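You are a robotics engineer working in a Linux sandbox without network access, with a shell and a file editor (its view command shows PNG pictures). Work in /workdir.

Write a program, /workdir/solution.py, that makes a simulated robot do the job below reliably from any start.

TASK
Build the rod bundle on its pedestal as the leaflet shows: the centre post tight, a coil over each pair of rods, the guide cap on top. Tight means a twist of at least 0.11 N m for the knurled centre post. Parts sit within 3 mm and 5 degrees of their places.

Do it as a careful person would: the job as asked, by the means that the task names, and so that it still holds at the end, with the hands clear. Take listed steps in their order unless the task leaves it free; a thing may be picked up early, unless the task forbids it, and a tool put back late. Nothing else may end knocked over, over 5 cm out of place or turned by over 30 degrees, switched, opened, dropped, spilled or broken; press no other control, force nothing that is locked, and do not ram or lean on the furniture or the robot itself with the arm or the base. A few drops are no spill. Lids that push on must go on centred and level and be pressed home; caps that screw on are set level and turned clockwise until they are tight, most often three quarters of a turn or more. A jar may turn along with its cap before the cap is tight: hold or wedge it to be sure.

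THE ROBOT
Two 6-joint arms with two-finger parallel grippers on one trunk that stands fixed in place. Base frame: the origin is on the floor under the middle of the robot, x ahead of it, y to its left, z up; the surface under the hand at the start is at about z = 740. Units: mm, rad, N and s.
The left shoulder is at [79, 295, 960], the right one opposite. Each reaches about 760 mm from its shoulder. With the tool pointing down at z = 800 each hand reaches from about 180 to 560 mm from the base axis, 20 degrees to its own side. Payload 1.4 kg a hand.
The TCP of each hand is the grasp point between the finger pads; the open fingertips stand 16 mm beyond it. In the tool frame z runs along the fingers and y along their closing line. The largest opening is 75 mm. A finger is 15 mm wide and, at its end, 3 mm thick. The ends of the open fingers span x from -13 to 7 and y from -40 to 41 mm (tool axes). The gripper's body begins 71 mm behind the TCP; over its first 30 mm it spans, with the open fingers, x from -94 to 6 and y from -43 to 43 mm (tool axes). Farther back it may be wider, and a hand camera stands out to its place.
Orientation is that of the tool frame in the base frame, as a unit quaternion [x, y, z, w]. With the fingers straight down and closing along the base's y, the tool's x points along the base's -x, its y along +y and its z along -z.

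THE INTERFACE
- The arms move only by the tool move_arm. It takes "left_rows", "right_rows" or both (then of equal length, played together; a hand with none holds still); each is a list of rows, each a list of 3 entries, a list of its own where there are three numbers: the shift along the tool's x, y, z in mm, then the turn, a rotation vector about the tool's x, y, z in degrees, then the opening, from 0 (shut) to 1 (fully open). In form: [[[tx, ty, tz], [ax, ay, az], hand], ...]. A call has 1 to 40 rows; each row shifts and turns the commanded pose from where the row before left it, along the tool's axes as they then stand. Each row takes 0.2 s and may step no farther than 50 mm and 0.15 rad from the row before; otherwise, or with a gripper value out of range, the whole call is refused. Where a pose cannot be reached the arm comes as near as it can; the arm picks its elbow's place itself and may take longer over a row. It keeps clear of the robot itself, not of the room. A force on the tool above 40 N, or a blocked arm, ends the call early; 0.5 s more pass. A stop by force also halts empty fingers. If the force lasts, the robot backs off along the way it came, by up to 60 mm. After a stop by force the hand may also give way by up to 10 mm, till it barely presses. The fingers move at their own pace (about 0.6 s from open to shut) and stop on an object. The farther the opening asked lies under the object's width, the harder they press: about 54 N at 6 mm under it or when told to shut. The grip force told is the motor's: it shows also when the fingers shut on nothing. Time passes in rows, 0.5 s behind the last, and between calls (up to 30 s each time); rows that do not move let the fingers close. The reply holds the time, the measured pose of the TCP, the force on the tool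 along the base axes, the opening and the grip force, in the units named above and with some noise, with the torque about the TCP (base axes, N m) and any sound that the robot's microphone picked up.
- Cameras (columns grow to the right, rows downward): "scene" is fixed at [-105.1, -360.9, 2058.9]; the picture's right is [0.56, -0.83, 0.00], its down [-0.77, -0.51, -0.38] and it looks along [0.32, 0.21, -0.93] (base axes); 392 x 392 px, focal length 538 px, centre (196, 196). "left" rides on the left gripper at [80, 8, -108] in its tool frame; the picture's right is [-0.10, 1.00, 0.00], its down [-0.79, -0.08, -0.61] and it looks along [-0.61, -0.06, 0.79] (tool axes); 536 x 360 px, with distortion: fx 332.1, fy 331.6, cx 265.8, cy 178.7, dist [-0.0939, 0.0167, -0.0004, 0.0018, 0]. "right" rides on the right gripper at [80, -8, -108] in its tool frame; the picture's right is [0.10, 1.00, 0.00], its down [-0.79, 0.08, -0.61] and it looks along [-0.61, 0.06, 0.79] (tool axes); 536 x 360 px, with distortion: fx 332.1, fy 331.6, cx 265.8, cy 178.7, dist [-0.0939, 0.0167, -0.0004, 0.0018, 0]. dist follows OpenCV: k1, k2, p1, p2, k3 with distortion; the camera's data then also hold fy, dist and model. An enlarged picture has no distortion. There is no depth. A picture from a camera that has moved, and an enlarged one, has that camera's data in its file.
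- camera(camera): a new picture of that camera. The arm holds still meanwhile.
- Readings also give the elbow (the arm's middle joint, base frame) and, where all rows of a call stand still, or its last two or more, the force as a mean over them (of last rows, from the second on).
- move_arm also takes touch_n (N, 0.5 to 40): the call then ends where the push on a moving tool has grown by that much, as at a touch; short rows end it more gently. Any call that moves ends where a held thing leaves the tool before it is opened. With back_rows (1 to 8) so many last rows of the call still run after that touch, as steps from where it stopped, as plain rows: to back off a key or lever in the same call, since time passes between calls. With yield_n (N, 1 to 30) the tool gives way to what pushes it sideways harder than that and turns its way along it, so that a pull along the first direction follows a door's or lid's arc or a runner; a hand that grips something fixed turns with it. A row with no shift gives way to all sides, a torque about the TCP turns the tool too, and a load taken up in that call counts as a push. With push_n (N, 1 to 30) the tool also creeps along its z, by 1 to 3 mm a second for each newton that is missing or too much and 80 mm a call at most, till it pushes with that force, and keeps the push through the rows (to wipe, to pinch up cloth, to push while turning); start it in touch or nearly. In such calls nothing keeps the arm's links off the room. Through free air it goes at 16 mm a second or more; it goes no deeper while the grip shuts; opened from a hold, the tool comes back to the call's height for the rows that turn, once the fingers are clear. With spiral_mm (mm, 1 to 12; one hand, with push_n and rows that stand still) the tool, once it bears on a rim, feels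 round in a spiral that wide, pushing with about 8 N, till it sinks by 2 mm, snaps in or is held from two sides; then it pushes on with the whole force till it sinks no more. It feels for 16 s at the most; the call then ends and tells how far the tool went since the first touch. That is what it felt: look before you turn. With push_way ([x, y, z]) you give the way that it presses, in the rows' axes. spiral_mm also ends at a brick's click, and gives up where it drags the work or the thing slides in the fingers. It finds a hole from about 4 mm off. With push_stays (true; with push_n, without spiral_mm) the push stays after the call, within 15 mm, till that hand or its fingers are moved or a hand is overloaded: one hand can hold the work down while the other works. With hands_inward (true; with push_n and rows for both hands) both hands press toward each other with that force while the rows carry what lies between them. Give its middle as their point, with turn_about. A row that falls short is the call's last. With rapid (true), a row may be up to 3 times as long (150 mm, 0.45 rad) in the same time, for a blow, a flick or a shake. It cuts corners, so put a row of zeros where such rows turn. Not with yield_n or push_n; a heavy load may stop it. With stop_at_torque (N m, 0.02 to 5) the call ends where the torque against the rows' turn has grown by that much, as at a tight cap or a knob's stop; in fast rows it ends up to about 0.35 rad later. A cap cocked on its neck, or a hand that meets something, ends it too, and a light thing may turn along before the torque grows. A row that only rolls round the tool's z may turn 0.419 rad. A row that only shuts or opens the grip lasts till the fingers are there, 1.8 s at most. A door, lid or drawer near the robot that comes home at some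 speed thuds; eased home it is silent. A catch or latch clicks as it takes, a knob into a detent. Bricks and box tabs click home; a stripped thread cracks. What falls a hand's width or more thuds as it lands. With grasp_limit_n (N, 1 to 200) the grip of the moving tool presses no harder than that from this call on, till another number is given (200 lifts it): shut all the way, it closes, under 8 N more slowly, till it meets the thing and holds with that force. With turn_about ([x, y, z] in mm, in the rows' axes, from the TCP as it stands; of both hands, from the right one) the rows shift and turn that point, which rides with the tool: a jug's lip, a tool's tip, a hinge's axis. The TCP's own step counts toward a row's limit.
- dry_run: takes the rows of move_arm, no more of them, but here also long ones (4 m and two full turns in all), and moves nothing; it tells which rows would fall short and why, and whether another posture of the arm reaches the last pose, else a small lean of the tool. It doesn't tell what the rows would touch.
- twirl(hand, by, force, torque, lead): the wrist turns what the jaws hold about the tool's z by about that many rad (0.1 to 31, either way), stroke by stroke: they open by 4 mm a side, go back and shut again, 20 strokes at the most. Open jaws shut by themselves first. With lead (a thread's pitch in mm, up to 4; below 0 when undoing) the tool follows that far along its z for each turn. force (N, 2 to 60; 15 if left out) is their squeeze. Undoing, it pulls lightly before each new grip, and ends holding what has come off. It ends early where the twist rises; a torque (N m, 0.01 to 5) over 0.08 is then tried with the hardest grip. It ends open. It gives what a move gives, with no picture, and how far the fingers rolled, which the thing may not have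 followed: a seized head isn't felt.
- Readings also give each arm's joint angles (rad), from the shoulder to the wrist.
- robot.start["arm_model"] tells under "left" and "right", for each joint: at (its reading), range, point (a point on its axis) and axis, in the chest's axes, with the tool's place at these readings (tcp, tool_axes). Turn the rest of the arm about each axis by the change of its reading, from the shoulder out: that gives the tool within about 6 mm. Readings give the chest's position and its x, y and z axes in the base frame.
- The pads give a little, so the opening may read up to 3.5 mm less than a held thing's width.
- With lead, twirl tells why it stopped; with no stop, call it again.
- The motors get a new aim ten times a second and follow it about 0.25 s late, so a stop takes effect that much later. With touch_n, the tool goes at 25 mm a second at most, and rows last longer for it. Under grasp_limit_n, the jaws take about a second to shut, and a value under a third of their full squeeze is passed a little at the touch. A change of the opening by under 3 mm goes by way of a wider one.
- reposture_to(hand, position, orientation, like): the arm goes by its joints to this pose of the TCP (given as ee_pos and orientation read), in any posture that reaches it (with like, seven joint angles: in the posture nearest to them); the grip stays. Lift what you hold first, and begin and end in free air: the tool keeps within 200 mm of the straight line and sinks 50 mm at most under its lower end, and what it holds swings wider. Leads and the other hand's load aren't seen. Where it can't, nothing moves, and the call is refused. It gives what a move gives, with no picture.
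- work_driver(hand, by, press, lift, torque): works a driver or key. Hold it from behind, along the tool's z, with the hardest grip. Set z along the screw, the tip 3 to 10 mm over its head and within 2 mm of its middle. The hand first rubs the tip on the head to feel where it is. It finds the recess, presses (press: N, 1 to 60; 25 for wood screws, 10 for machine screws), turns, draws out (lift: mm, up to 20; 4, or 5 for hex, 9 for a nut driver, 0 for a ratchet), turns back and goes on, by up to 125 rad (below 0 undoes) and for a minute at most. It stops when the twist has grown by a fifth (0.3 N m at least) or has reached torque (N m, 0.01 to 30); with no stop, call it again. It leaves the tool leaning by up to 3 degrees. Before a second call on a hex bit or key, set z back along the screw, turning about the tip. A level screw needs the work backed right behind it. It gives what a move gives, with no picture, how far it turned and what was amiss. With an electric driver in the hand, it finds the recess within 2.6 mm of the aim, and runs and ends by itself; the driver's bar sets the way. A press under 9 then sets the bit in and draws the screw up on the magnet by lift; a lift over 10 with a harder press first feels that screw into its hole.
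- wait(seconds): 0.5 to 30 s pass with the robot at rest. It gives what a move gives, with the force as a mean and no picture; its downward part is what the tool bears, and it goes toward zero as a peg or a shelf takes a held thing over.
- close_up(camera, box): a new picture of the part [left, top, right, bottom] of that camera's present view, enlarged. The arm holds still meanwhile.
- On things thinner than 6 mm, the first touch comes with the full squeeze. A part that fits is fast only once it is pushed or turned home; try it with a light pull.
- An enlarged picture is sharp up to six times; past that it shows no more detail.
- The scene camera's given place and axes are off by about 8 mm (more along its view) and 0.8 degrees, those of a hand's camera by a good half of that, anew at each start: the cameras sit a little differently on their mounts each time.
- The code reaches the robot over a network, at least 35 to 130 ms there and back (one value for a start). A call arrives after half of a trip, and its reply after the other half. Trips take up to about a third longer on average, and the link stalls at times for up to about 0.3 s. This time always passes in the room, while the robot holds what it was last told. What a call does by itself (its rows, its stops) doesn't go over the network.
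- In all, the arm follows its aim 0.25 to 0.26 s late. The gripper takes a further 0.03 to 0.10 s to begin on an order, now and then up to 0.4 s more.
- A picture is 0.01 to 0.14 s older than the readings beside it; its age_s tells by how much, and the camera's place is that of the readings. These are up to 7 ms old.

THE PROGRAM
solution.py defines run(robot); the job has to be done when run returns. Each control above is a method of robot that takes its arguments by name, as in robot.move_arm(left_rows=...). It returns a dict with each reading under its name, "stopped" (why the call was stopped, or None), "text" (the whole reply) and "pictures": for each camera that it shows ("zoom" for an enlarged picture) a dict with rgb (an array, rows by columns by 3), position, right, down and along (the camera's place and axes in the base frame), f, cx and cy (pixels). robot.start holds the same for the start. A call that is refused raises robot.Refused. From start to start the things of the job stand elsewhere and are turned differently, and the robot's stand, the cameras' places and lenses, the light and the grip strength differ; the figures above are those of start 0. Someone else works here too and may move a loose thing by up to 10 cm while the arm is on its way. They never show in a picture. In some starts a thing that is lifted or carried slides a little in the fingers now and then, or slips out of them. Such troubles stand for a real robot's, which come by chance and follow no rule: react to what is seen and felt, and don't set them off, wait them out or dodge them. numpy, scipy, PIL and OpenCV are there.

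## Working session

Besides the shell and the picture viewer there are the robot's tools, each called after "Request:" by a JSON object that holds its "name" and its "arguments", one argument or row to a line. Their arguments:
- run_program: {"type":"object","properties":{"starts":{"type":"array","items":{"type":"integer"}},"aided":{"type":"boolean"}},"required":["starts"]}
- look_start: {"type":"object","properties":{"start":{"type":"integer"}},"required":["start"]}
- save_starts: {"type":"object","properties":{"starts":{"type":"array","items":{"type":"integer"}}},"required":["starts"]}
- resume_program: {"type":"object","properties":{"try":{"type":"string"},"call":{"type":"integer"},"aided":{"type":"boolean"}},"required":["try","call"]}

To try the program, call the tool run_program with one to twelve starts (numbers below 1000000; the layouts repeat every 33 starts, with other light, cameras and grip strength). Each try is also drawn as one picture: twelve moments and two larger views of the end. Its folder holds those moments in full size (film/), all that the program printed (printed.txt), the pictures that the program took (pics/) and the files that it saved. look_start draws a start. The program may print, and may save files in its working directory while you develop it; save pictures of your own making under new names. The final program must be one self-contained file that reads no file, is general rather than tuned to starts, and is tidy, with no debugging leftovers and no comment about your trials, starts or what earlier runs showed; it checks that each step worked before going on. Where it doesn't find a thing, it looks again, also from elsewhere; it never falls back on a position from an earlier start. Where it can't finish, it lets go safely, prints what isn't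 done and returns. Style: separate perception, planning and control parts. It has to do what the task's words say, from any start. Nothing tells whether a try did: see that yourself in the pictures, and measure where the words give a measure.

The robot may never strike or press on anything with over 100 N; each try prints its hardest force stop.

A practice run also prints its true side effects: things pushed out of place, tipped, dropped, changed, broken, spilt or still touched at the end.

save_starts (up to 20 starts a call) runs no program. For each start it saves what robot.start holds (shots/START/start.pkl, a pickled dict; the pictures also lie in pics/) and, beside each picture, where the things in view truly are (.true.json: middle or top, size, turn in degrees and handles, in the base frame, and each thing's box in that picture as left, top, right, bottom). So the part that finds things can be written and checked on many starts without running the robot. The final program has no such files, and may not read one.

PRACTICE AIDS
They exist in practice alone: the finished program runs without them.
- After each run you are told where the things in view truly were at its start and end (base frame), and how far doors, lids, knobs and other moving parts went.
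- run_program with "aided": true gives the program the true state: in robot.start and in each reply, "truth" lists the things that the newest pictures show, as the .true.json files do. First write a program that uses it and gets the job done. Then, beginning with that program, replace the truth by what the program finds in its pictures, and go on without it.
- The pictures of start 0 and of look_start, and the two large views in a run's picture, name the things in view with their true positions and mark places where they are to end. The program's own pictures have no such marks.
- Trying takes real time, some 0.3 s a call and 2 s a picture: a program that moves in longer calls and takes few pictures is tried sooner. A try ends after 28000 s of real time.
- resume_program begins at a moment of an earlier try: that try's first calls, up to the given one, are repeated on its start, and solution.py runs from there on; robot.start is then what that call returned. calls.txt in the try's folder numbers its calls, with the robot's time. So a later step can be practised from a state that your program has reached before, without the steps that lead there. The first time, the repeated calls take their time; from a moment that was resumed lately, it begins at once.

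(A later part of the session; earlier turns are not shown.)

Request:
{"name": "run_program", "arguments": {
  "starts": [49,54,63],
  "aided": true
}}

```text
start 49: the program ran to its end; ended at 815 s after 493 calls; force stops 0; side effects: none; picture: runs/033_start49/film.png
truly, at the start (base frame, mm): rod collar middle [430.0, -118.0, 780.0], turned 59.0 degrees; blue-tipped rod middle [486.0, 312.0, 810.0], turned -90.0 degrees; blue-tipped rod middle [486.0, 274.0, 810.0], turned -90.0 degrees; blue-tipped rod middle [486.0, 236.0, 810.0], turned -90.0 degrees; blue-tipped rod middle [486.0, 198.0, 810.0], turned -90.0 degrees; blue-tipped rod middle [530.0, 312.0, 810.0], turned -90.0 degrees; blue-tipped rod middle [530.0, 274.0, 810.0], turned -90.0 degrees; blue-tipped rod middle [530.0, 236.0, 810.0], turned -90.0 degrees; blue-tipped rod middle [530.0, 198.0, 810.0], turned -90.0 degrees; tied copper coil middle [550.0, 519.0, 757.0], turned -173.0 degrees; tied copper coil middle [664.0, 467.0, 757.0], turned 11.0 degrees; tied copper coil middle [432.0, 299.0, 765.0], turned 30.0 degrees; tied copper coil middle [357.0, 111.0, 757.0], turned -31.0 degrees; guide cap middle [507.0, -268.0, 765.0], turned 4.0 degrees; knurled centre post middle [358.0, -258.0, 780.0], turned -103.0 degrees; setting pedestal middle [480.0, 40.0, 761.0], turned -90.0 degrees
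truly, at the end (base frame, mm): rod collar middle [480.0, 40.0, 805.0], turned 89.0 degrees; blue-tipped rod middle [509.0, 49.0, 846.0], turned -169.0 degrees; blue-tipped rod middle [470.0, 12.0, 846.0], turned -97.0 degrees; blue-tipped rod middle [490.0, 11.0, 846.0], turned -49.0 degrees; blue-tipped rod middle [509.0, 30.0, 846.0], turned -55.0 degrees; blue-tipped rod middle [491.0, 68.0, 846.0], turned -146.0 degrees; tied copper coil middle [479.0, 13.0, 823.0], turned 88.0 degrees; tied copper coil middle [451.0, 41.0, 823.0], turned 0.0 degrees; tied copper coil middle [479.0, 70.0, 823.0], turned 90.0 degrees; tied copper coil middle [509.0, 39.0, 823.0], turned 1.0 degrees; guide cap middle [481.0, 40.0, 907.0], turned -1.0 degrees; knurled centre post middle [480.0, 40.0, 858.0], turned -136.0 degrees; rod board middle [480.0, 255.0, 753.0], turned -90.0 degrees; collar board middle [463.0, -198.0, 749.0], turned -114.0 degrees
.9  27.8 823.2] tilt 0.4 sc 0.81/43 [ 0.8 -0.7  0.2 -0.   0.4 -1.2] 0.86 True 0.92
[487 797s] confirm: coil [470.7   3.2 822.7] tilt 0.3 sc 0.00/0 [-2.1 -1.3 -0.3 -0.1  0.3 -2.1] 0.97 True 1.00
[487 797s] confirm: coil [472.6  59.1 822.8] tilt 0.3 sc 0.88/60 [ 1.3  1.1 -0.2 -0.2  0.2 -0.3] 0.51 True 0.93
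[487 797s] confirm: coil [443.6  31.6 822.5] tilt 0.3 sc 1.00/24 [ 0.8 -1.4 -0.5  0.2  0.2  1. ] 0.60 True 0.83
[487 797s] confirm: cap [473.3  28.9 906.6] tilt 0.3 sc 0.90/120 [ 0.5 -0.4 -0.4 -0.2 -0.2 -1.3] 0.28 True 0.71
[488 802s] arrived: 13 13 [ 2.1 -2.1 -0.8]
[489 806s] arrived: 17 17 [ 2.3 -4.1  1.2]
[490 806s] see: pedestal [473.5  30.3 753.8] tilt 0.6 sc 0.55/60 [ 0.6  1.  -2.2 -0.3 -0.5 -0.1]
[490 806s] see: collar [474.4  28.  806.1] tilt 0.5 sc 0.76/91 [ 1.7 -1.4  0.9 -0.5  0.1 -0. ]
[490 806s] confirm: coil [502.   27.8 823.1] tilt 0.2 sc 0.36/15 [ 0.9 -0.7  0.1 -0.1  0.2 -0.8] 0.80 True 0.67
[490 806s] confirm: coil [470.5   3.2 822.7] tilt 0.4 sc 0.66/45 [-2.1 -1.5 -0.3  0.2  0.3 -1.9] 0.68 True 0.94
[490 806s] confirm: coil [472.6  59.1 822.8] tilt 0.3 sc 0.00/0 [ 1.3  1.1 -0.2 -0.2  0.2 -0.3] 0.55 True 1.00
[490 806s] confirm: coil [443.5  31.6 822.5] tilt 0.4 sc 0.61/14 [ 0.9 -1.4 -0.5  0.1  0.3  0.9] 0.59 True 0.74
[490 806s] confirm: cap [473.2  28.9 906.5] tilt 0.3 sc 0.46/13 [ 0.5 -0.5 -0.5 -0.2 -0.2 -1.3] 0.34 True 0.54
[491 810s] arrived: 6 6 [ 2.5  0.7 -2.4]
[492 810s] see: pedestal [474.5  29.2 756.6] tilt 0.2 sc 0.98/109 [ 1.7 -0.1  0.6 -0.2  0.  -0.2]
[492 810s] see: collar [472.6  30.1 804.7] tilt 0.6 sc 0.95/102 [-0.2  0.7 -0.6  0.5  0.2  0. ]
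[492 810s] confirm: coil [501.9  27.2 822.7] tilt 0.1 sc 0.83/44 [ 0.8 -1.3 -0.3 -0.1 -0.   0. ] 0.62 True 0.94
[492 810s] confirm: coil [470.7   3.  822.7] tilt 0.2 sc 0.96/53 [-2.  -1.3 -0.3  0.2  0.  -1.7] 0.50 True 0.91
[492 810s] confirm: coil [472.6  59.1 822.8] tilt 0.3 sc 0.00/0 [ 1.3  1.1 -0.2 -0.2  0.2 -0.3] 0.55 True 1.00
[492 810s] confirm: coil [443.5  31.6 822.5] tilt 0.3 sc 1.00/14 [ 0.9 -1.4 -0.5  0.1  0.2  0.9] 0.60 True 0.00
[492 810s] confirm: cap [473.6  29.1 906.7] tilt 0.3 sc 0.91/78 [ 0.8 -0.3 -0.3 -0.1 -0.2 -1.2] 0.22 True 0.57
[492 810s] final: coil [ 0.8 -1.3 -0. ] 0.02
[492 810s] final: coil [-2.  -1.3 -0. ] -1.73
[492 810s] final: coil [ 1.3  1.1 -0. ] -0.34
[492 810s] final: coil [ 0.8 -1.4 -0. ] 1.02
[492 810s] final: cap [ 0.8 -0.3 -0. ] -1.20
[493 815s] arrived: 19 19 [ 3.3  1.3 -2.4]
BUILT
real 1010 sim 815.4 calls 493 {'move_arm': 813, 'close_up': 110}

start 54: the program ran to its end; ended at 949 s after 519 calls; force stops 0; side effects: none; picture: runs/033_start54/film.png
truly, at the start (base frame, mm): rod collar middle [325.0, -366.0, 772.0], turned -23.0 degrees; blue-tipped rod middle [486.0, 212.0, 810.0], turned -90.0 degrees; blue-tipped rod middle [486.0, 174.0, 810.0], turned -90.0 degrees; blue-tipped rod middle [486.0, 136.0, 810.0], turned -90.0 degrees; blue-tipped rod middle [486.0, 98.0, 810.0], turned -90.0 degrees; blue-tipped rod middle [530.0, 212.0, 810.0], turned -90.0 degrees; blue-tipped rod middle [530.0, 174.0, 810.0], turned -90.0 degrees; blue-tipped rod middle [530.0, 136.0, 810.0], turned -90.0 degrees; blue-tipped rod middle [530.0, 98.0, 810.0], turned -90.0 degrees; tied copper coil middle [553.0, 301.0, 757.0], turned 84.0 degrees; tied copper coil middle [536.0, 358.0, 757.0], turned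 92.0 degrees; tied copper coil middle [342.0, 223.0, 757.0], turned -31.0 degrees; tied copper coil middle [446.0, 240.0, 765.0], turned 31.0 degrees; guide cap middle [588.0, -358.0, 764.0], turned -132.0 degrees; knurled centre post middle [508.0, -154.0, 766.0], turned -19.0 degrees; setting pedestal middle [480.0, -60.0, 761.0], turned -90.0 degrees
truly, at the end (base frame, mm): rod collar middle [480.0, -60.0, 805.0], turned 90.0 degrees; blue-tipped rod middle [508.0, -50.0, 846.0], turned -102.0 degrees; blue-tipped rod middle [470.0, -88.0, 846.0], turned -92.0 degrees; blue-tipped rod middle [489.0, -88.0, 846.0], turned -123.0 degrees; blue-tipped rod middle [508.0, -70.0, 846.0], turned -45.0 degrees; blue-tipped rod middle [489.0, -31.0, 846.0], turned -61.0 degrees; blue-tipped rod middle [451.0, -70.0, 846.0], turned -58.0 degrees; blue-tipped rod middle [470.0, -32.0, 846.0], turned -10.0 degrees; blue-tipped rod middle [451.0, -50.0, 846.0], turned -139.0 degrees; tied copper coil middle [453.0, -59.0, 823.0], turned -3.0 degrees; tied copper coil middle [481.0, -33.0, 823.0], turned 91.0 degrees; tied copper coil middle [507.0, -59.0, 823.0], turned 0.0 degrees; tied copper coil middle [479.0, -89.0, 823.0], turned 90.0 degrees; guide cap middle [481.0, -60.0, 907.0], turned -90.0 degrees; knurled centre post middle [480.0, -60.0, 858.0], turned -124.0 degrees; collar board middle [499.0, -290.0, 749.0], turned -92.0 degrees
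rm: coil [506.3 -68.9 823. ] tilt 0.0 sc 0.00/0 [0. 0. 0. 0. 0. 0.] 5.00 True 1.00
[513 927s] confirm: coil [475.7 -97.8 822.7] tilt 0.3 sc 0.81/34 [ 1.2 -1.7 -0.3  0.1  0.3  0.3] 1.60 True 0.93
[513 927s] confirm: coil [479.  -41.4 823. ] tilt 0.0 sc 1.00/21 [-1.4 -0.4  0.   0.   0.   4.6] 3.09 True 1.00
[513 927s] confirm: coil [450.6 -67.4 822.9] tilt 0.2 sc 0.76/50 [-1.  -0.3 -0.1 -0.2  0.  -2.5] 0.63 True 1.00
[513 927s] confirm: cap [478.1 -69.5 907.1] tilt 0.3 sc 0.91/74 [ 0.2 -1.2  0.1  0.3 -0.1  0. ] 0.42 True 0.67
[514 934s] arrived: 18 21 [-1.  -1.5  1.9]
[515 934s] see: pedestal [479.2 -69.4 755.3] tilt 0.2 sc 0.94/112 [ 1.2 -1.1 -0.7 -0.1 -0.2 -0.2]
[515 934s] see: collar [477.7 -67.6 805.5] tilt 0.5 sc 0.96/99 [-0.3  0.6  0.2 -0.1  0.1  0. ]
[515 934s] confirm: coil [505.6 -69.1 823. ] tilt 0.4 sc 0.78/42 [-0.8 -0.2 -0.   0.4 -0.1  1. ] 0.93 True 0.92
[515 934s] confirm: coil [476.2 -97.8 822.4] tilt 0.3 sc 0.77/54 [ 1.2 -1.1 -0.6  0.1  0.3  0.4] 0.64 True 0.96
[515 934s] confirm: coil [479.  -41.4 823. ] tilt 0.0 sc 0.00/0 [-1.4 -0.4  0.   0.   0.   4.6] 3.10 True 1.00
[515 934s] confirm: coil [451.3 -67.3 822.5] tilt 0.3 sc 1.00/21 [-1.7 -0.4 -0.5 -0.3  0.  -2.3] 0.63 True 0.90
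[515 934s] confirm: cap [478.9 -69.4 906.8] tilt 0.5 sc 0.81/68 [ 1.  -1.  -0.2  0.5 -0.2  0.2] 0.44 True 0.43
[516 941s] arrived: 16 16 [ 0.9 -0.4 -0.5]
[517 945s] arrived: 15 15 [-0.4 -6.5  5.6]
[518 945s] see: pedestal [481.  -67.9 757.3] tilt 0.4 sc 0.98/95 [ 2.9  0.4  1.3  0.2 -0.4 -0. ]
[518 945s] see: collar [477.4 -69.1 804.9] tilt 0.1 sc 0.98/104 [-0.6 -0.9 -0.4 -0.7  0.1  0. ]
[518 945s] confirm: coil [505.6 -68.5 822.7] tilt 0.2 sc 0.67/35 [-0.8  0.4 -0.3  0.1 -0.1  0.8] 0.69 True 0.67
[518 945s] confirm: coil [476.2 -97.8 822.4] tilt 0.3 sc 0.00/0 [ 1.2 -1.1 -0.6  0.1  0.3  0.4] 0.67 True 1.00
[518 945s] confirm: coil [479.7 -41.9 822.9] tilt 0.1 sc 0.90/61 [-2.  -1.1 -0.1  0.1  0.   0.8] 0.70 True 0.90
[518 945s] confirm: coil [451.4 -67.4 822.6] tilt 0.3 sc 1.00/22 [-1.7 -0.3 -0.4 -0.3 -0.  -2.4] 0.60 True 0.64
[518 945s] confirm: cap [478.9 -69.4 907.1] tilt 0.6 sc 0.89/59 [ 0.9 -1.   0.1  0.6 -0.   0.2] 0.48 True 0.64
[518 945s] final: coil [-0.8  0.4 -0. ] 0.80
[518 945s] final: coil [ 1.2 -1.1 -0. ] 0.35
[518 945s] final: coil [-2.  -1.1 -0. ] 0.75
[518 945s] final: coil [-1.7 -0.3 -0. ] -2.40
[518 945s] final: cap [ 0.9 -1.   0. ] 0.22
[519 949s] arrived: 15 15 [ 1.2  4.9 -0.7]
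BUILT
real 1199 sim 949.1 calls 519 {'move_arm': 971, 'close_up': 118}

start 63: the program ran to its end; ended at 1285 s after 929 calls; force stops 0; side effects: rods coil is still touched; picture: runs/033_start63/film.png
truly, at the start (base frame, mm): rod collar middle [457.0, -342.0, 780.0], turned 119.0 degrees; blue-tipped rod middle [486.0, 112.0, 810.0], turned -90.0 degrees; blue-tipped rod middle [486.0, 74.0, 810.0], turned -90.0 degrees; blue-tipped rod middle [486.0, 36.0, 810.0], turned -90.0 degrees; blue-tipped rod middle [486.0, -2.0, 810.0], turned -90.0 degrees; blue-tipped rod middle [530.0, 112.0, 810.0], turned -90.0 degrees; blue-tipped rod middle [530.0, 74.0, 810.0], turned -90.0 degrees; blue-tipped rod middle [530.0, 36.0, 810.0], turned -90.0 degrees; blue-tipped rod middle [530.0, -2.0, 810.0], turned -90.0 degrees; tied copper coil middle [333.0, 145.0, 757.0], turned 137.0 degrees; tied copper coil middle [384.0, -36.0, 762.0], turned 116.0 degrees; tied copper coil middle [575.0, 91.0, 762.0], turned 57.0 degrees; tied copper coil middle [425.0, 207.0, 757.0], turned -53.0 degrees; guide cap middle [494.0, -535.0, 761.0], turned 95.0 degrees; knurled centre post middle [367.0, -480.0, 772.0], turned 15.0 degrees; rod board middle [480.0, 55.0, 753.0], turned -90.0 degrees
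truly, at the end (base frame, mm): rod collar middle [480.0, -160.0, 805.0], turned 180.0 degrees; blue-tipped rod middle [508.0, -150.0, 846.0], turned -101.0 degrees; blue-tipped rod middle [476.0, -228.0, 776.0], turned -139.0 degrees; blue-tipped rod middle [508.0, -170.0, 846.0], turned 168.0 degrees; blue-tipped rod middle [490.0, -188.0, 846.0], turned -88.0 degrees; blue-tipped rod middle [452.0, -150.0, 846.0], turned -85.0 degrees; blue-tipped rod middle [470.0, -131.0, 846.0], turned -179.0 degrees; blue-tipped rod middle [490.0, -132.0, 846.0], turned 148.0 degrees; blue-tipped rod middle [470.0, -188.0, 846.0], turned -104.0 degrees; tied copper coil middle [333.0, 145.0, 757.0], turned 137.0 degrees; tied copper coil middle [384.0, -36.0, 762.0], turned 116.0 degrees; tied copper coil middle [575.0, 91.0, 762.0], turned 57.0 degrees; tied copper coil middle [353.0, 43.0, 776.0], turned 28.0 degrees; guide cap middle [494.0, -535.0, 761.0], turned 95.0 degrees; knurled centre post middle [480.0, -160.0, 858.0], turned 62.0 degrees; rod board middle [480.0, 55.0, 753.0], turned -90.0 degrees
0.04 False False
[908 1259s] place: coil [360.  50. 757.] 0 0.67
[909 1260s] arrived: 2 2 [-0.6 -0.3 -0.9]
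[910 1260s] held: coil [359.2  49.6 777.9] tilt 0.3 sc 0.93/50 [ 0.  -0.   0.   0.   0.2 -0. ]
[911 1262s] peck: [ 3.9 -2.  -1. ] [-0.5  0.3  3.9]
[912 1262s] held: coil [364.2  48.  755.7] tilt 0.7 sc 0.93/51 [-0.1  0.   0.   0.  -0.  -0.1]
[912 1262s] miss: [ 4.4 -2.1 -0. ] 0.01 False False
[913 1265s] peck: [ 0.1  1.2 -1.3] [-3.7  3.1  2.5]
[914 1265s] held: coil [360.2  50.9 755.5] tilt 0.9 sc 0.93/51 [-0. -0.  0. -0.  0. -0.]
[914 1265s] miss: [ 0.4  0.8 -0. ] -0.16 False False
[915 1267s] peck: [-0.5  0.2 -1.2] [-2.7  2.   2.2]
[916 1267s] held: coil [358.9  50.2 755.5] tilt 0.9 sc 0.93/51 [ 0.  -0.  -0.1 -0.  -0.1  0.1]
[916 1267s] miss: [-0.9  0.2 -0. ] 0.09 False False
[917 1270s] peck: [ 0.5 -1.1 -1. ] [-1.6  3.4  2.1]
[918 1270s] held: coil [360.4  48.4 755.6] tilt 1.1 sc 0.93/51 [ 0.1  0.  -0.1  0.  -0.2  0. ]
[918 1270s] miss: [ 0.7 -1.6 -0. ] 0.16 False False
[919 1273s] peck: [ 0.4  1.9 -1.6] [-1.4 -0.3  2.7]
[920 1273s] held: coil [360.8  51.6 755.8] tilt 1.2 sc 0.93/51 [-0.   0.  -0.   0.   0.1 -0.1]
[920 1273s] miss: [ 1.1  1.5 -0. ] -0.19 False False
[921 1276s] peck: [-1.9 -0.5 -0.9] [-2.5  2.8  1.1]
[922 1276s] held: coil [357.9  49.2 755.8] tilt 1.1 sc 0.93/50 [ 0.  -0.  -0.  -0.  -0.1 -0. ]
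[922 1276s] miss: [-1.7 -0.8 -0. ] 0.01 False False
[923 1278s] peck: [ 1.6 -1.1 -1. ] [-1.  -0.6  2. ]
[924 1278s] held: coil [361.4  49.1 755.9] tilt 1.1 sc 0.93/50 [ 0.   0.  -0.   0.   0.1 -0. ]
[924 1278s] miss: [ 1.7 -1.  -0. ] -0.06 False False
[925 1281s] peck: [-1.1  2.5 -1.5] [-3.1  1.9  1.9]
[926 1281s] held: coil [359.2  52.2 755.9] tilt 1.1 sc 0.93/51 [ 0.   0.  -0.  -0.  -0.1 -0. ]
[926 1281s] miss: [-0.4  2.1 -0. ] -0.04 False False
[927 1284s] peck: [-0.9 -2.4 -0.8] [ 1.4 -1.7  3.7]
[928 1284s] held: coil [359.   47.8 755.9] tilt 1.2 sc 0.93/51 [-0.   0.   0.  -0.  -0.1  0. ]
[928 1284s] miss: [-0.7 -2.2 -0. ] 0.11 False False
Setback: the coil doesn't go in
Traceback (most recent call last):
  File "solution.py", line 2920, in run
    rest(job)
    ~~~~^^^^^
  File "solution.py", line 2895, in rest
    job.persist(job.screw_on if shape is POST else job.fit,seat); checkpoint(job)
    ~~~~~~~~~~~^^^^^^^^^^^^^^^^^^^^^^^^^^^^^^^^^^^^^^^^^^^^^^^^^
  File "solution.py", line 2768, in persist
    raise Unfinished(reason)
<run_path>.Unfinished: the coil doesn't go in
real 2129 sim 1285.0 calls 929 {'move_arm': 1677, 'close_up': 356}
```

```bash
cd /workdir && ls runs | tail -8 && wc -l src/*.py && grep -v " see: \| tip: \| held: \|confirm\|arrived" runs/033_start63/printed.txt | cut -c1-150 | head -220
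```

```text
030_start71
030_start84
030_start91
031_start71
032_start42
033_start49
033_start54
033_start63
   105 src/a_geometry.py
   427 src/b_shapes.py
   128 src/c_robot.py
   169 src/d_vision.py
   441 src/e_finding.py
   695 src/f_planning.py
   193 src/g_control.py
   657 src/h_job.py
  2815 total
[12 16s] fingers: 1.00 [ 1.6 -0.4 -3.9]
[24 33s] fingers: 1.00 [-1.  -4.9 -1.1]
[38 55s] calibrated: right 10 pedestal [ 491.1 -151.1  756. ] tilt 0.0 sc 1.00/0
[53 73s] calibrated: left 17 pedestal [ 488.7 -149.8  756. ] tilt 0.0 sc 1.00/0
checkpoint 53
[53 73s] stock: pedestal [ 488.7 -149.8  756. ] tilt 0.0 sc 1.00/0
[53 73s] stock: leaflet [ 732.4 -128.2  873.4] tilt 0.0 sc 0.00/0
[53 73s] stock: collar [ 469.7 -332.6  774.1] tilt 14.4 sc 0.73/187
[53 73s] stock: post [ 383.  -467.8  774.7] tilt 0.6 sc 0.95/105
[53 73s] stock: cap [ 507.5 -519.4  763.1] tilt 6.4 sc 0.87/218
[53 73s] stock: coil [422.  216.3 760.2] tilt 3.1 sc 1.00/60
[53 73s] stock: coil [391.1 -34.9 754.1] tilt 87.2 sc 0.87/66
[53 73s] stock: coil [333.8 152.3 761.2] tilt 1.5 sc 0.99/75
[53 73s] stock: coil [575.7 105.8 760.1] tilt 6.9 sc 0.72/55
[53 73s] stock: rack [511.9  63.1 756.8] tilt 0.1 sc 0.87/81
[56 82s] inspect: collar [ 463.2 -331.1  772.7] tilt 13.7 sc 0.42/109
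[56 82s] inspect: collar [ 469.3 -332.9  779.1] tilt 0.1 sc 0.84/230
[56 82s] inspect: collar [ 469.3 -332.9  779.1] tilt 0.1 sc 0.84/230
[58 86s] inspect1: collar [ 470.4 -332.   779.2] tilt 0.4 sc 0.85/464
[58 86s] inspect2: collar [ 470.4 -332.   779.2] tilt 0.4 sc 0.85/464
[58 86s] grasp: right cost 2.4 w 24/48 pitch 10 h 13 collar [ 470.4 -332.   779.2] tilt 0.4 sc 0.85/187
[60 94s] above: collar [ 470.  -332.5  778.9] tilt 0.1 sc 0.85/239 [ 0.2 -0.7 -0.3 -0.3 -0.1  0.1]
[65 99s] closed: 23.30 [ 0.4 -0.7  0.5  0.2 -0.   0. ]
[67 102s] place: collar [ 488.7 -149.8  806. ] 0 0.78
[70 108s] peck: [ 3.3  1.4 -0.4] [-5.  -3.   1.5]
[71 108s] miss: [ 3.4  1.  -0. ] -0.14 False False
[72 111s] peck: [-0.  -0.2 -9.1] [-0.1 -0.4 -0.8]
[73 111s] sink: [0.3 0.1 0.4] 0.00 [1.5 0.6 1. ]
checkpoint 77
[79 119s] inspect: post [ 383.9 -472.2  768.4] tilt 0.2 sc 0.88/95
[79 119s] inspect: post [ 383.9 -472.2  768.4] tilt 0.2 sc 0.88/95
[79 119s] grasp: right cost 3.0 w 22/46 pitch 10 h 17 post [ 383.9 -472.2  768.4] tilt 0.2 sc 0.88/105
[81 122s] above: post [ 384.  -473.9  767.4] tilt 0.3 sc 0.94/103 [-0.2 -1.6 -0.9  0.2  0.5  0.1]
[85 126s] closed: 20.90 [-1.  -1.3 -0.1  0.3 -0.3  0.2]
[87 129s] place: post [ 488.4 -149.9  831. ] 0 1.60
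[90 135s] peck: [ 1.3  0.4 -8. ] [-2.2 -0.2  2.3]
[94 139s] stroke: right 32
[100 157s] turn: 0.58 False 21.50 [-12.   4.   3.]
[106 171s] turn: 1.17 False 21.40 [-8.  0.  5.]
[111 184s] turn: 1.75 False 21.60 [-6. 11.  4.]
[116 196s] turn: 2.33 False 21.30 [-15.   6.   6.]
[121 209s] turn: 2.92 False 21.40 [-10.  -1.   6.]
[126 222s] turn: 3.50 False 21.50 [-8. -7.  7.]
   [133] move_arm {'rapid': True, 'stop_at_torque': 0.08} STOP: stopped in row 14 (right hand): the torque grew by the amount asked; the commanded pos
[133 235s] turn: 3.99 True 21.40 [ -1.  11. -13.]
[144 248s] tighten: [ 0. 21. 25. 23. 42.]
checkpoint 150
[152 261s] rack: rack [515.8  69.6 757.3] tilt 0.1 sc 1.00/41
[152 261s] grasp: right cost 5.8 w 7/31 pitch 20 h 82 rod [495.4  12.  810.2] tilt 0.0 sc 0.00/0
[154 268s] above: rod [495.1   9.4 810. ] tilt 0.8 sc 0.87/68 [ 0.5 -2.6 -0.1 -0.  -0.8 -0. ]
[159 274s] closed: 6.40 [ 1.   0.2  2.1  0.2  0.5 -0.1]
[161 276s] place: rod [ 498.6 -177.9  785.5] 8 2.25
[164 284s] peck: [-0.  -0.2 -1.1] [-0.1  0.   4.4]
[165 284s] foot: [-1.8 -1.   0. ] [-0.9 -0.7 -0.8]
[166 285s] more: [-0.6 -0.7 -1. ] [3.3 0.1 9.1]
[167 285s] miss: [3.1 0.6 0. ] -0.04 False False
[168 287s] peck: [-3.  -0.8 -1. ] [-4.7 -1.6  3. ]
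[169 287s] foot: [-3.8 -1.   0. ] [-3.  -0.7 -0.7]
[169 287s] miss: [-3.8 -1.   0. ] -0.23 True False
[170 290s] peck: [ 1.2  0.7 -5.2] [-2.1 -0.9  1.2]
[171 290s] foot: [-1.8 -0.3  0. ] [ 1.   0.6 -5.2]
[172 291s] sink: [1.5 0.3 9.5] 8.00 [2.8 0.5 1.2]
checkpoint 176
[176 294s] grasp: right cost 9.8 w 7/31 pitch 30 h 82 rod [494.3  50.  810.2] tilt 0.0 sc 0.00/0
[178 301s] above: rod [493.7  48.4 810.2] tilt 1.0 sc 0.91/60 [-0.2 -0.6 -0.   0.9 -0.4  0. ]
[184 307s] closed: 6.30 [ 2.4  0.5  3.2 -0.2  0.3  0. ]
[186 310s] place: rod [ 517.1 -159.2  785.8] 8 7.64
[189 319s] peck: [-1.7  0.1 -1.6] [-4.6 -2.8  3.5]
[190 319s] foot: None [-0.4  0.9 -0.5]
[191 320s] more: [-0.3  1.2 -1. ] [1.7 3.  9.2]
[192 320s] miss: [-0.1  1.  -0. ] 0.42 False False
[193 323s] peck: [  1.6  -0.3 -10.3] [-5.1 -1.9 -1.3]
[194 323s] foot: None [  0.8  -0.8 -10.6]
[195 324s] sink: [ 1.  -0.8  8.4] 8.00 [1.1 0.3 0.4]
checkpoint 199
[199 327s] grasp: right cost 8.3 w 7/23 pitch 30 h 82 rod [539.4  13.2 810.2] tilt 0.0 sc 0.00/0
[202 334s] above: rod [540.9   9.6 810.3] tilt 1.1 sc 0.91/58 [ 2.6 -3.4  0.   0.1 -1.1  0. ]
[208 341s] closed: 6.80 [ 2.9  0.4  0.8  0.2  0.6 -0.1]
[210 344s] place: rod [ 479.  -178.   785.5] 8 4.72
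[213 350s] peck: [ 1.8  0.1 -5.8] [-4.7  0.3  0.2]
[214 350s] foot: [-1.8 -0.2  0. ] [ 2.7  0.  -7.6]
[215 352s] sink: [ 3.4 -0.1 10. ] 8.00 [3.2 1.3 1.4]
checkpoint 219
[220 361s] grasp: left cost 13.4 w 7/31 pitch 50 h 64 rod [492.1 125.9 810.3] tilt 0.0 sc 0.00/0
[222 365s] above: rod [485.5 127.6 809.9] tilt 0.4 sc 0.94/59 [-6.8  2.  -0.4  0.3  0.2 -0. ]
[226 370s] closed: 6.60 [-0.8 -0.6  0.1 -0.1 -0.3  0.2]
[228 372s] place: rod [ 516.9 -139.7  786. ] 8 11.10
[231 380s] peck: [ 2.3 -3.2  2. ] [ 7.2 -4.3  6.1]
[232 380s] foot: [ 3.7 -6.6  0. ] [ 3.  -3.4  2.2]
[232 380s] miss: [ 3.7 -6.6  0. ] 0.00 True False
[233 383s] peck: [-1.9  4.2 -9.7] [-5.7  2.3 -0.3]
[234 383s] foot: [-0.8  1.5  0. ] [-0.9  2.2 -9.8]
[235 384s] sink: [-1.   2.3  9.9] 8.00 [-3.5  0.8 -0.1]
checkpoint 239
[241 395s] grasp: right cost 7.4 w 7/31 pitch 30 h 82 rod [493.2  87.9 810.3] tilt 0.0 sc 0.00/0
[243 401s] above: rod [499.5  94.2 810.3] tilt 1.5 sc 0.77/63 [ 5.5  4.9  0.1 -1.3  0.8 -0. ]
[249 408s] closed: 5.50 [-5.6 -0.7 -4.2 -0.  -0.9  0.4]
[251 411s] place: rod [ 460.3 -159.5  785.7] 8 7.07
[254 418s] peck: [ 1.1  1.3 -4. ] [2.6 1.1 3.9]
[255 418s] foot: None [ 0.7  2.1 -2.5]
[256 419s] more: [ 3.3  2.9 -2.8] [2.8 0.2 8.3]
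[257 419s] miss: [ 2.8  3.2 -0. ] 1.29 False False
[258 421s] peck: [-1.4 -1.4 -2.8] [-0.1  0.8  4.3]
[259 421s] foot: None [-2.  -1.6 -2.1]
[260 422s] more: [ 1.1 -0.7 -2.3] [0.9 1.1 6.8]
[261 422s] miss: [ 0.7 -0.1 -0. ] 0.54 False False
[262 425s] peck: [-2.  -0.1 -1.8] [3.5 0.1 5.4]
[263 425s] foot: None [-2.4 -0.5 -1.6]
[264 426s] more: [ 1.7  0.  -2. ] [-1.2  0.1  6.6]
[265 426s] miss: [ 0.8  1.5 -0. ] 0.78 False False
[266 429s] peck: [-13.   -3.6 -11.1] [-4.9 -2.  -0.4]
[267 429s] foot: None [-14.8  -5.9 -10.8]
[268 430s] sink: [-3.4 -1.9 11.8] 8.00 [1.4 1.4 1.3]
checkpoint 280
[280 446s] grasp: right cost 8.8 w 7/31 pitch 40 h 64 rod [538.3  51.2 810.3] tilt 0.0 sc 0.00/0
[282 453s] above: rod [538.6  50.8 811. ] tilt 0.4 sc 0.88/52 [ 0.7 -0.4  0.8  0.  -0.4  0. ]
[288 461s] closed: 6.50 [-0.7  1.6 -0.4 -0.2  0.3  0.3]
[290 463s] place: rod [ 498.2 -121.2  786.2] 8 5.53
[293 472s] peck: [-2.  -0.  -7.6] [1.9 0.5 0.5]
[294 472s] foot: [-1.7  1.2  0. ] [-0.1 -0.3 -6.8]
[295 474s] sink: [ 0.7 -0.7  9.9] 8.00 [1.2 0.6 0.2]
checkpoint 299
[301 483s] grasp: left cost 12.2 w 7/31 pitch 50 h 64 rod [536.1 127.2 810.4] tilt 0.0 sc 0.00/0
[303 488s] above: rod [533.4 126.1 808.5] tilt 0.4 sc 0.79/52 [-2.6 -1.5 -1.9 -0.4 -0.2  0. ]
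[309 494s] closed: 6.10 [-0.5 -0.9  0.8  0.2 -0.  -0.3]
[311 497s] place: rod [ 460.2 -140.   785.9] 8 9.47
[314 506s] peck: [-0.9  0.1 -9.8] [-2.5  1.4  0.5]
[315 506s] foot: [0.  1.6 0. ] [ 0.   0.3 -9.9]
[316 507s] sink: [-0.1  0.2  9.5] 8.00 [-2.1  1.6  1.5]
checkpoint 320
[322 518s] grasp: right cost 14.4 w 7/31 pitch 40 h 100 rod [537.2  89.2 810.3] tilt 0.0 sc 0.00/0
[324 522s] above: rod [534.7  84.6 809.7] tilt 1.7 sc 0.90/54 [-0.9 -3.8 -0.6  0.8 -1.5  0. ]
[330 529s] closed: 6.70 [ 5.  -1.1  1.5 -0.3  1.   0.3]
[332 531s] place: rod [ 478.7 -121.3  786.1] 8 11.83
[335 540s] peck: [-0.5 -1.  -1.8] [-1.7 -0.2  5.8]
[336 540s] foot: None [-0.7  1.1 -0.5]
[337 541s] more: [ 0.3  1.1 -1.3] [ 0.8  2.5 10. ]
[338 541s] miss: [-1.3  2.1 -0. ] 0.15 False False
[339 544s] peck: [-0.9  0.6 -0.9] [1.8 2.1 6.1]
[340 544s] foot: None [-1.2 -0.8 -0.7]
[341 545s] more: [-0.6 -0.7 -0.9] [0.4 1.2 9.8]
[342 545s] miss: [-0.3 -1.1 -0. ] -0.05 False False
[343 548s] peck: [-1.1 -1.2 -0.3] [2.5 2.8 6.6]
[344 548s] foot: None [-1.9 -1.1 -0.6]
[345 548s] more: [-0.1 -3.2 -1.7] [1.9 3.2 8.7]
[346 548s] miss: [-0.4 -1.6 -0. ] 0.04 False False
[347 551s] peck: [-1.1 -0.2 -0.9] [1.2 1.  7.3]
[348 551s] foot: None [-1.2 -1.  -0.5]
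[349 552s] more: [-0.5 -0.8 -1.3] [-0.1  1.8  8.8]
[350 552s] miss: [-0.8 -1.2 -0. ] -0.25 False False
[351 554s] peck: [-0.2  2.3 -0.2] [0.4 2.9 7.7]
[352 554s] foot: None [-0.8  2.8 -0.5]
[353 556s] more: [ 0.3  2.4 -1.1] [-1.   0.4  9.4]
[354 556s] miss: [-0.3  2.5 -0. ] -0.01 False False
[355 558s] peck: [-1.1  0.7 -0.7] [-1.1  0.4  5.7]
[356 558s] foot: None [-1.1 -0.3 -0.4]
[357 559s] more: [-0.5 -0.6 -0.5] [0.6 1.7 9.5]
[358 559s] miss: [-1.  -0.3 -0. ] 0.09 False False
[359 561s] peck: [ 0.7  0.9 -0.3] [-0.3  0.4  5.3]
[360 561s] foot: None [-0.4  0.6 -0.3]
[361 562s] more: [ 0.6  0.7 -1.1] [ 2.1  3.1 10.2]
[362 562s] miss: [-0.3  0.6 -0. ] -0.37 False False
[363 565s] peck: [-1.3  1.2 -0.2] [1.4 1.8 7. ]
[364 565s] foot: None [-2.1  1.7 -0.4]
[365 566s] more: [-1.8  0.3 -1.2] [-0.2  1.4  9.7]
[366 566s] miss: [-2.7  1.8 -0. ] 0.20 False False
[367 568s] peck: [-2.3  2.2 -0.7] [-0.4  1.4  7. ]
[368 568s] foot: None [-2.8  1.5 -0.2]
[369 570s] more: [-1.2  1.6 -1. ] [1.6 3.  9.1]
[370 570s] miss: [-1.9  1.2 -0. ] -0.41 False False
[371 571s] place: rod [ 478.7 -121.3  786.1] 0 14.29
[374 574s] peck: [-0.2 -0.1 -1.9] [1.6 2.9 5.5]
[375 574s] foot: None [ 0.5  2.2 -1.1]
[376 576s] more: [ 0.9  1.8 -1.5] [-0.1  2.8  6.4]
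[377 576s] miss: [ 1.2  1.9 -0. ] 0.25 False False
[378 578s] peck: [-0.1  0.6 -1.3] [-1.2  0.9  3.8]
[379 578s] foot: None [ 0.5 -0.9 -1. ]
[380 579s] more: [ 0.6 -0.8 -1.3] [-0.6  0.7  7.1]
[381 579s] miss: [ 1.1 -1.2 -0. ] -0.06 False False
[382 582s] peck: [-0.5 -0.4 -1. ] [-0.4  1.3  3.7]
[383 582s] foot: None [-0.2 -0.9 -0.9]
[384 583s] more: [ 0.2 -1.3 -1.3] [0.4 1.4 7.5]
[385 583s] miss: [ 0.1 -1.  -0. ] 0.38 False False
[386 585s] peck: [-1.2  1.  -1.6] [-1.   0.1  4.4]
[387 585s] foot: None [-1.8  2.4 -1.1]
[388 586s] more: [-1.5  2.6 -1.7] [-0.7  2.5  7.4]
[389 586s] miss: [-2.1  2.9 -0. ] -0.31 False False
[390 589s] peck: [ 1.3  0.4 -1.4] [-2.6 -1.1  3.2]
[391 589s] foot: None [ 0.2 -2.7 -2.1]
[392 590s] more: [ 0.4 -2.8 -2.4] [-0.7  1.   6.4]
[393 590s] miss: [ 0.9 -2.9 -0. ] -0.25 False False
[394 592s] peck: [-0.6 -0.6 -1.9] [1.  0.2 4.1]
[395 592s] foot: None [ 0.7  0.8 -1. ]
[396 594s] more: [ 0.7  0.7 -1.7] [-0.4  1.3  7. ]
[397 594s] miss: [ 0.4  1.1 -0. ] 0.54 False False
[398 596s] peck: [ 0.6 -1.2 -1.4] [0.  2.5 5.4]
[399 596s] foot: None [ 0.9 -2.  -0.9]
[400 597s] more: [ 1.5 -2.  -1.9] [0.9 3.  9. ]
[401 597s] miss: [ 1.7 -2.4 -0. ] -0.20 False False
[402 600s] peck: [-1.3  2.2 -1.3] [-1.2 -1.1  4.1]
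[403 600s] foot: None [-1.6  3.2 -1.1]
[404 601s] more: [-0.9  2.9 -1.4] [1.6 1.5 8.8]
[405 601s] miss: [-1.4  3.1 -0. ] 0.06 False False
[406 603s] peck: [-0.7 -1.1 -1.7] [2.5 2.9 6.7]
[407 603s] foot: None [-0.2 -2.  -1.1]
[408 604s] more: [ 1.1 -1.4 -1.5] [1.5 3.2 9.4]
[409 604s] miss: [ 1.1 -2.5 -0. ] -0.22 False False
[410 606s] place: rod [ 478.7 -121.3  786.1] 0 14.01
[413 609s] peck: [-0.9 -0.4 -1.9] [-1.3 -0.5  3.7]
[414 609s] foot: None [-0.2  1.  -0.9]
[415 610s] more: [-0.1  1.6 -1.6] [-0.2  1.1  8.3]
[416 610s] miss: [-0.4  1.2 -0. ] 0.37 False False
[417 612s] peck: [-0.7  2.  -1.1] [2.5 3.3 6.4]
[418 612s] foot: None [-1.3  2.8 -0.8]
[419 613s] more: [-0.4  2.8 -1.4] [0.8 3.9 8.1]
[420 613s] miss: [-0.7  2.5 -0. ] -0.35 False False
[421 616s] peck: [-1.   0.9 -0.9] [-0.8  0.3  5.2]
[422 616s] foot: None [-1.   0.1 -1. ]
[423 617s] more: [-0.7  0.1 -1.9] [0.6 3.  8. ]
[424 617s] miss: [-0.5 -0.1 -0. ] -0.08 False False
```

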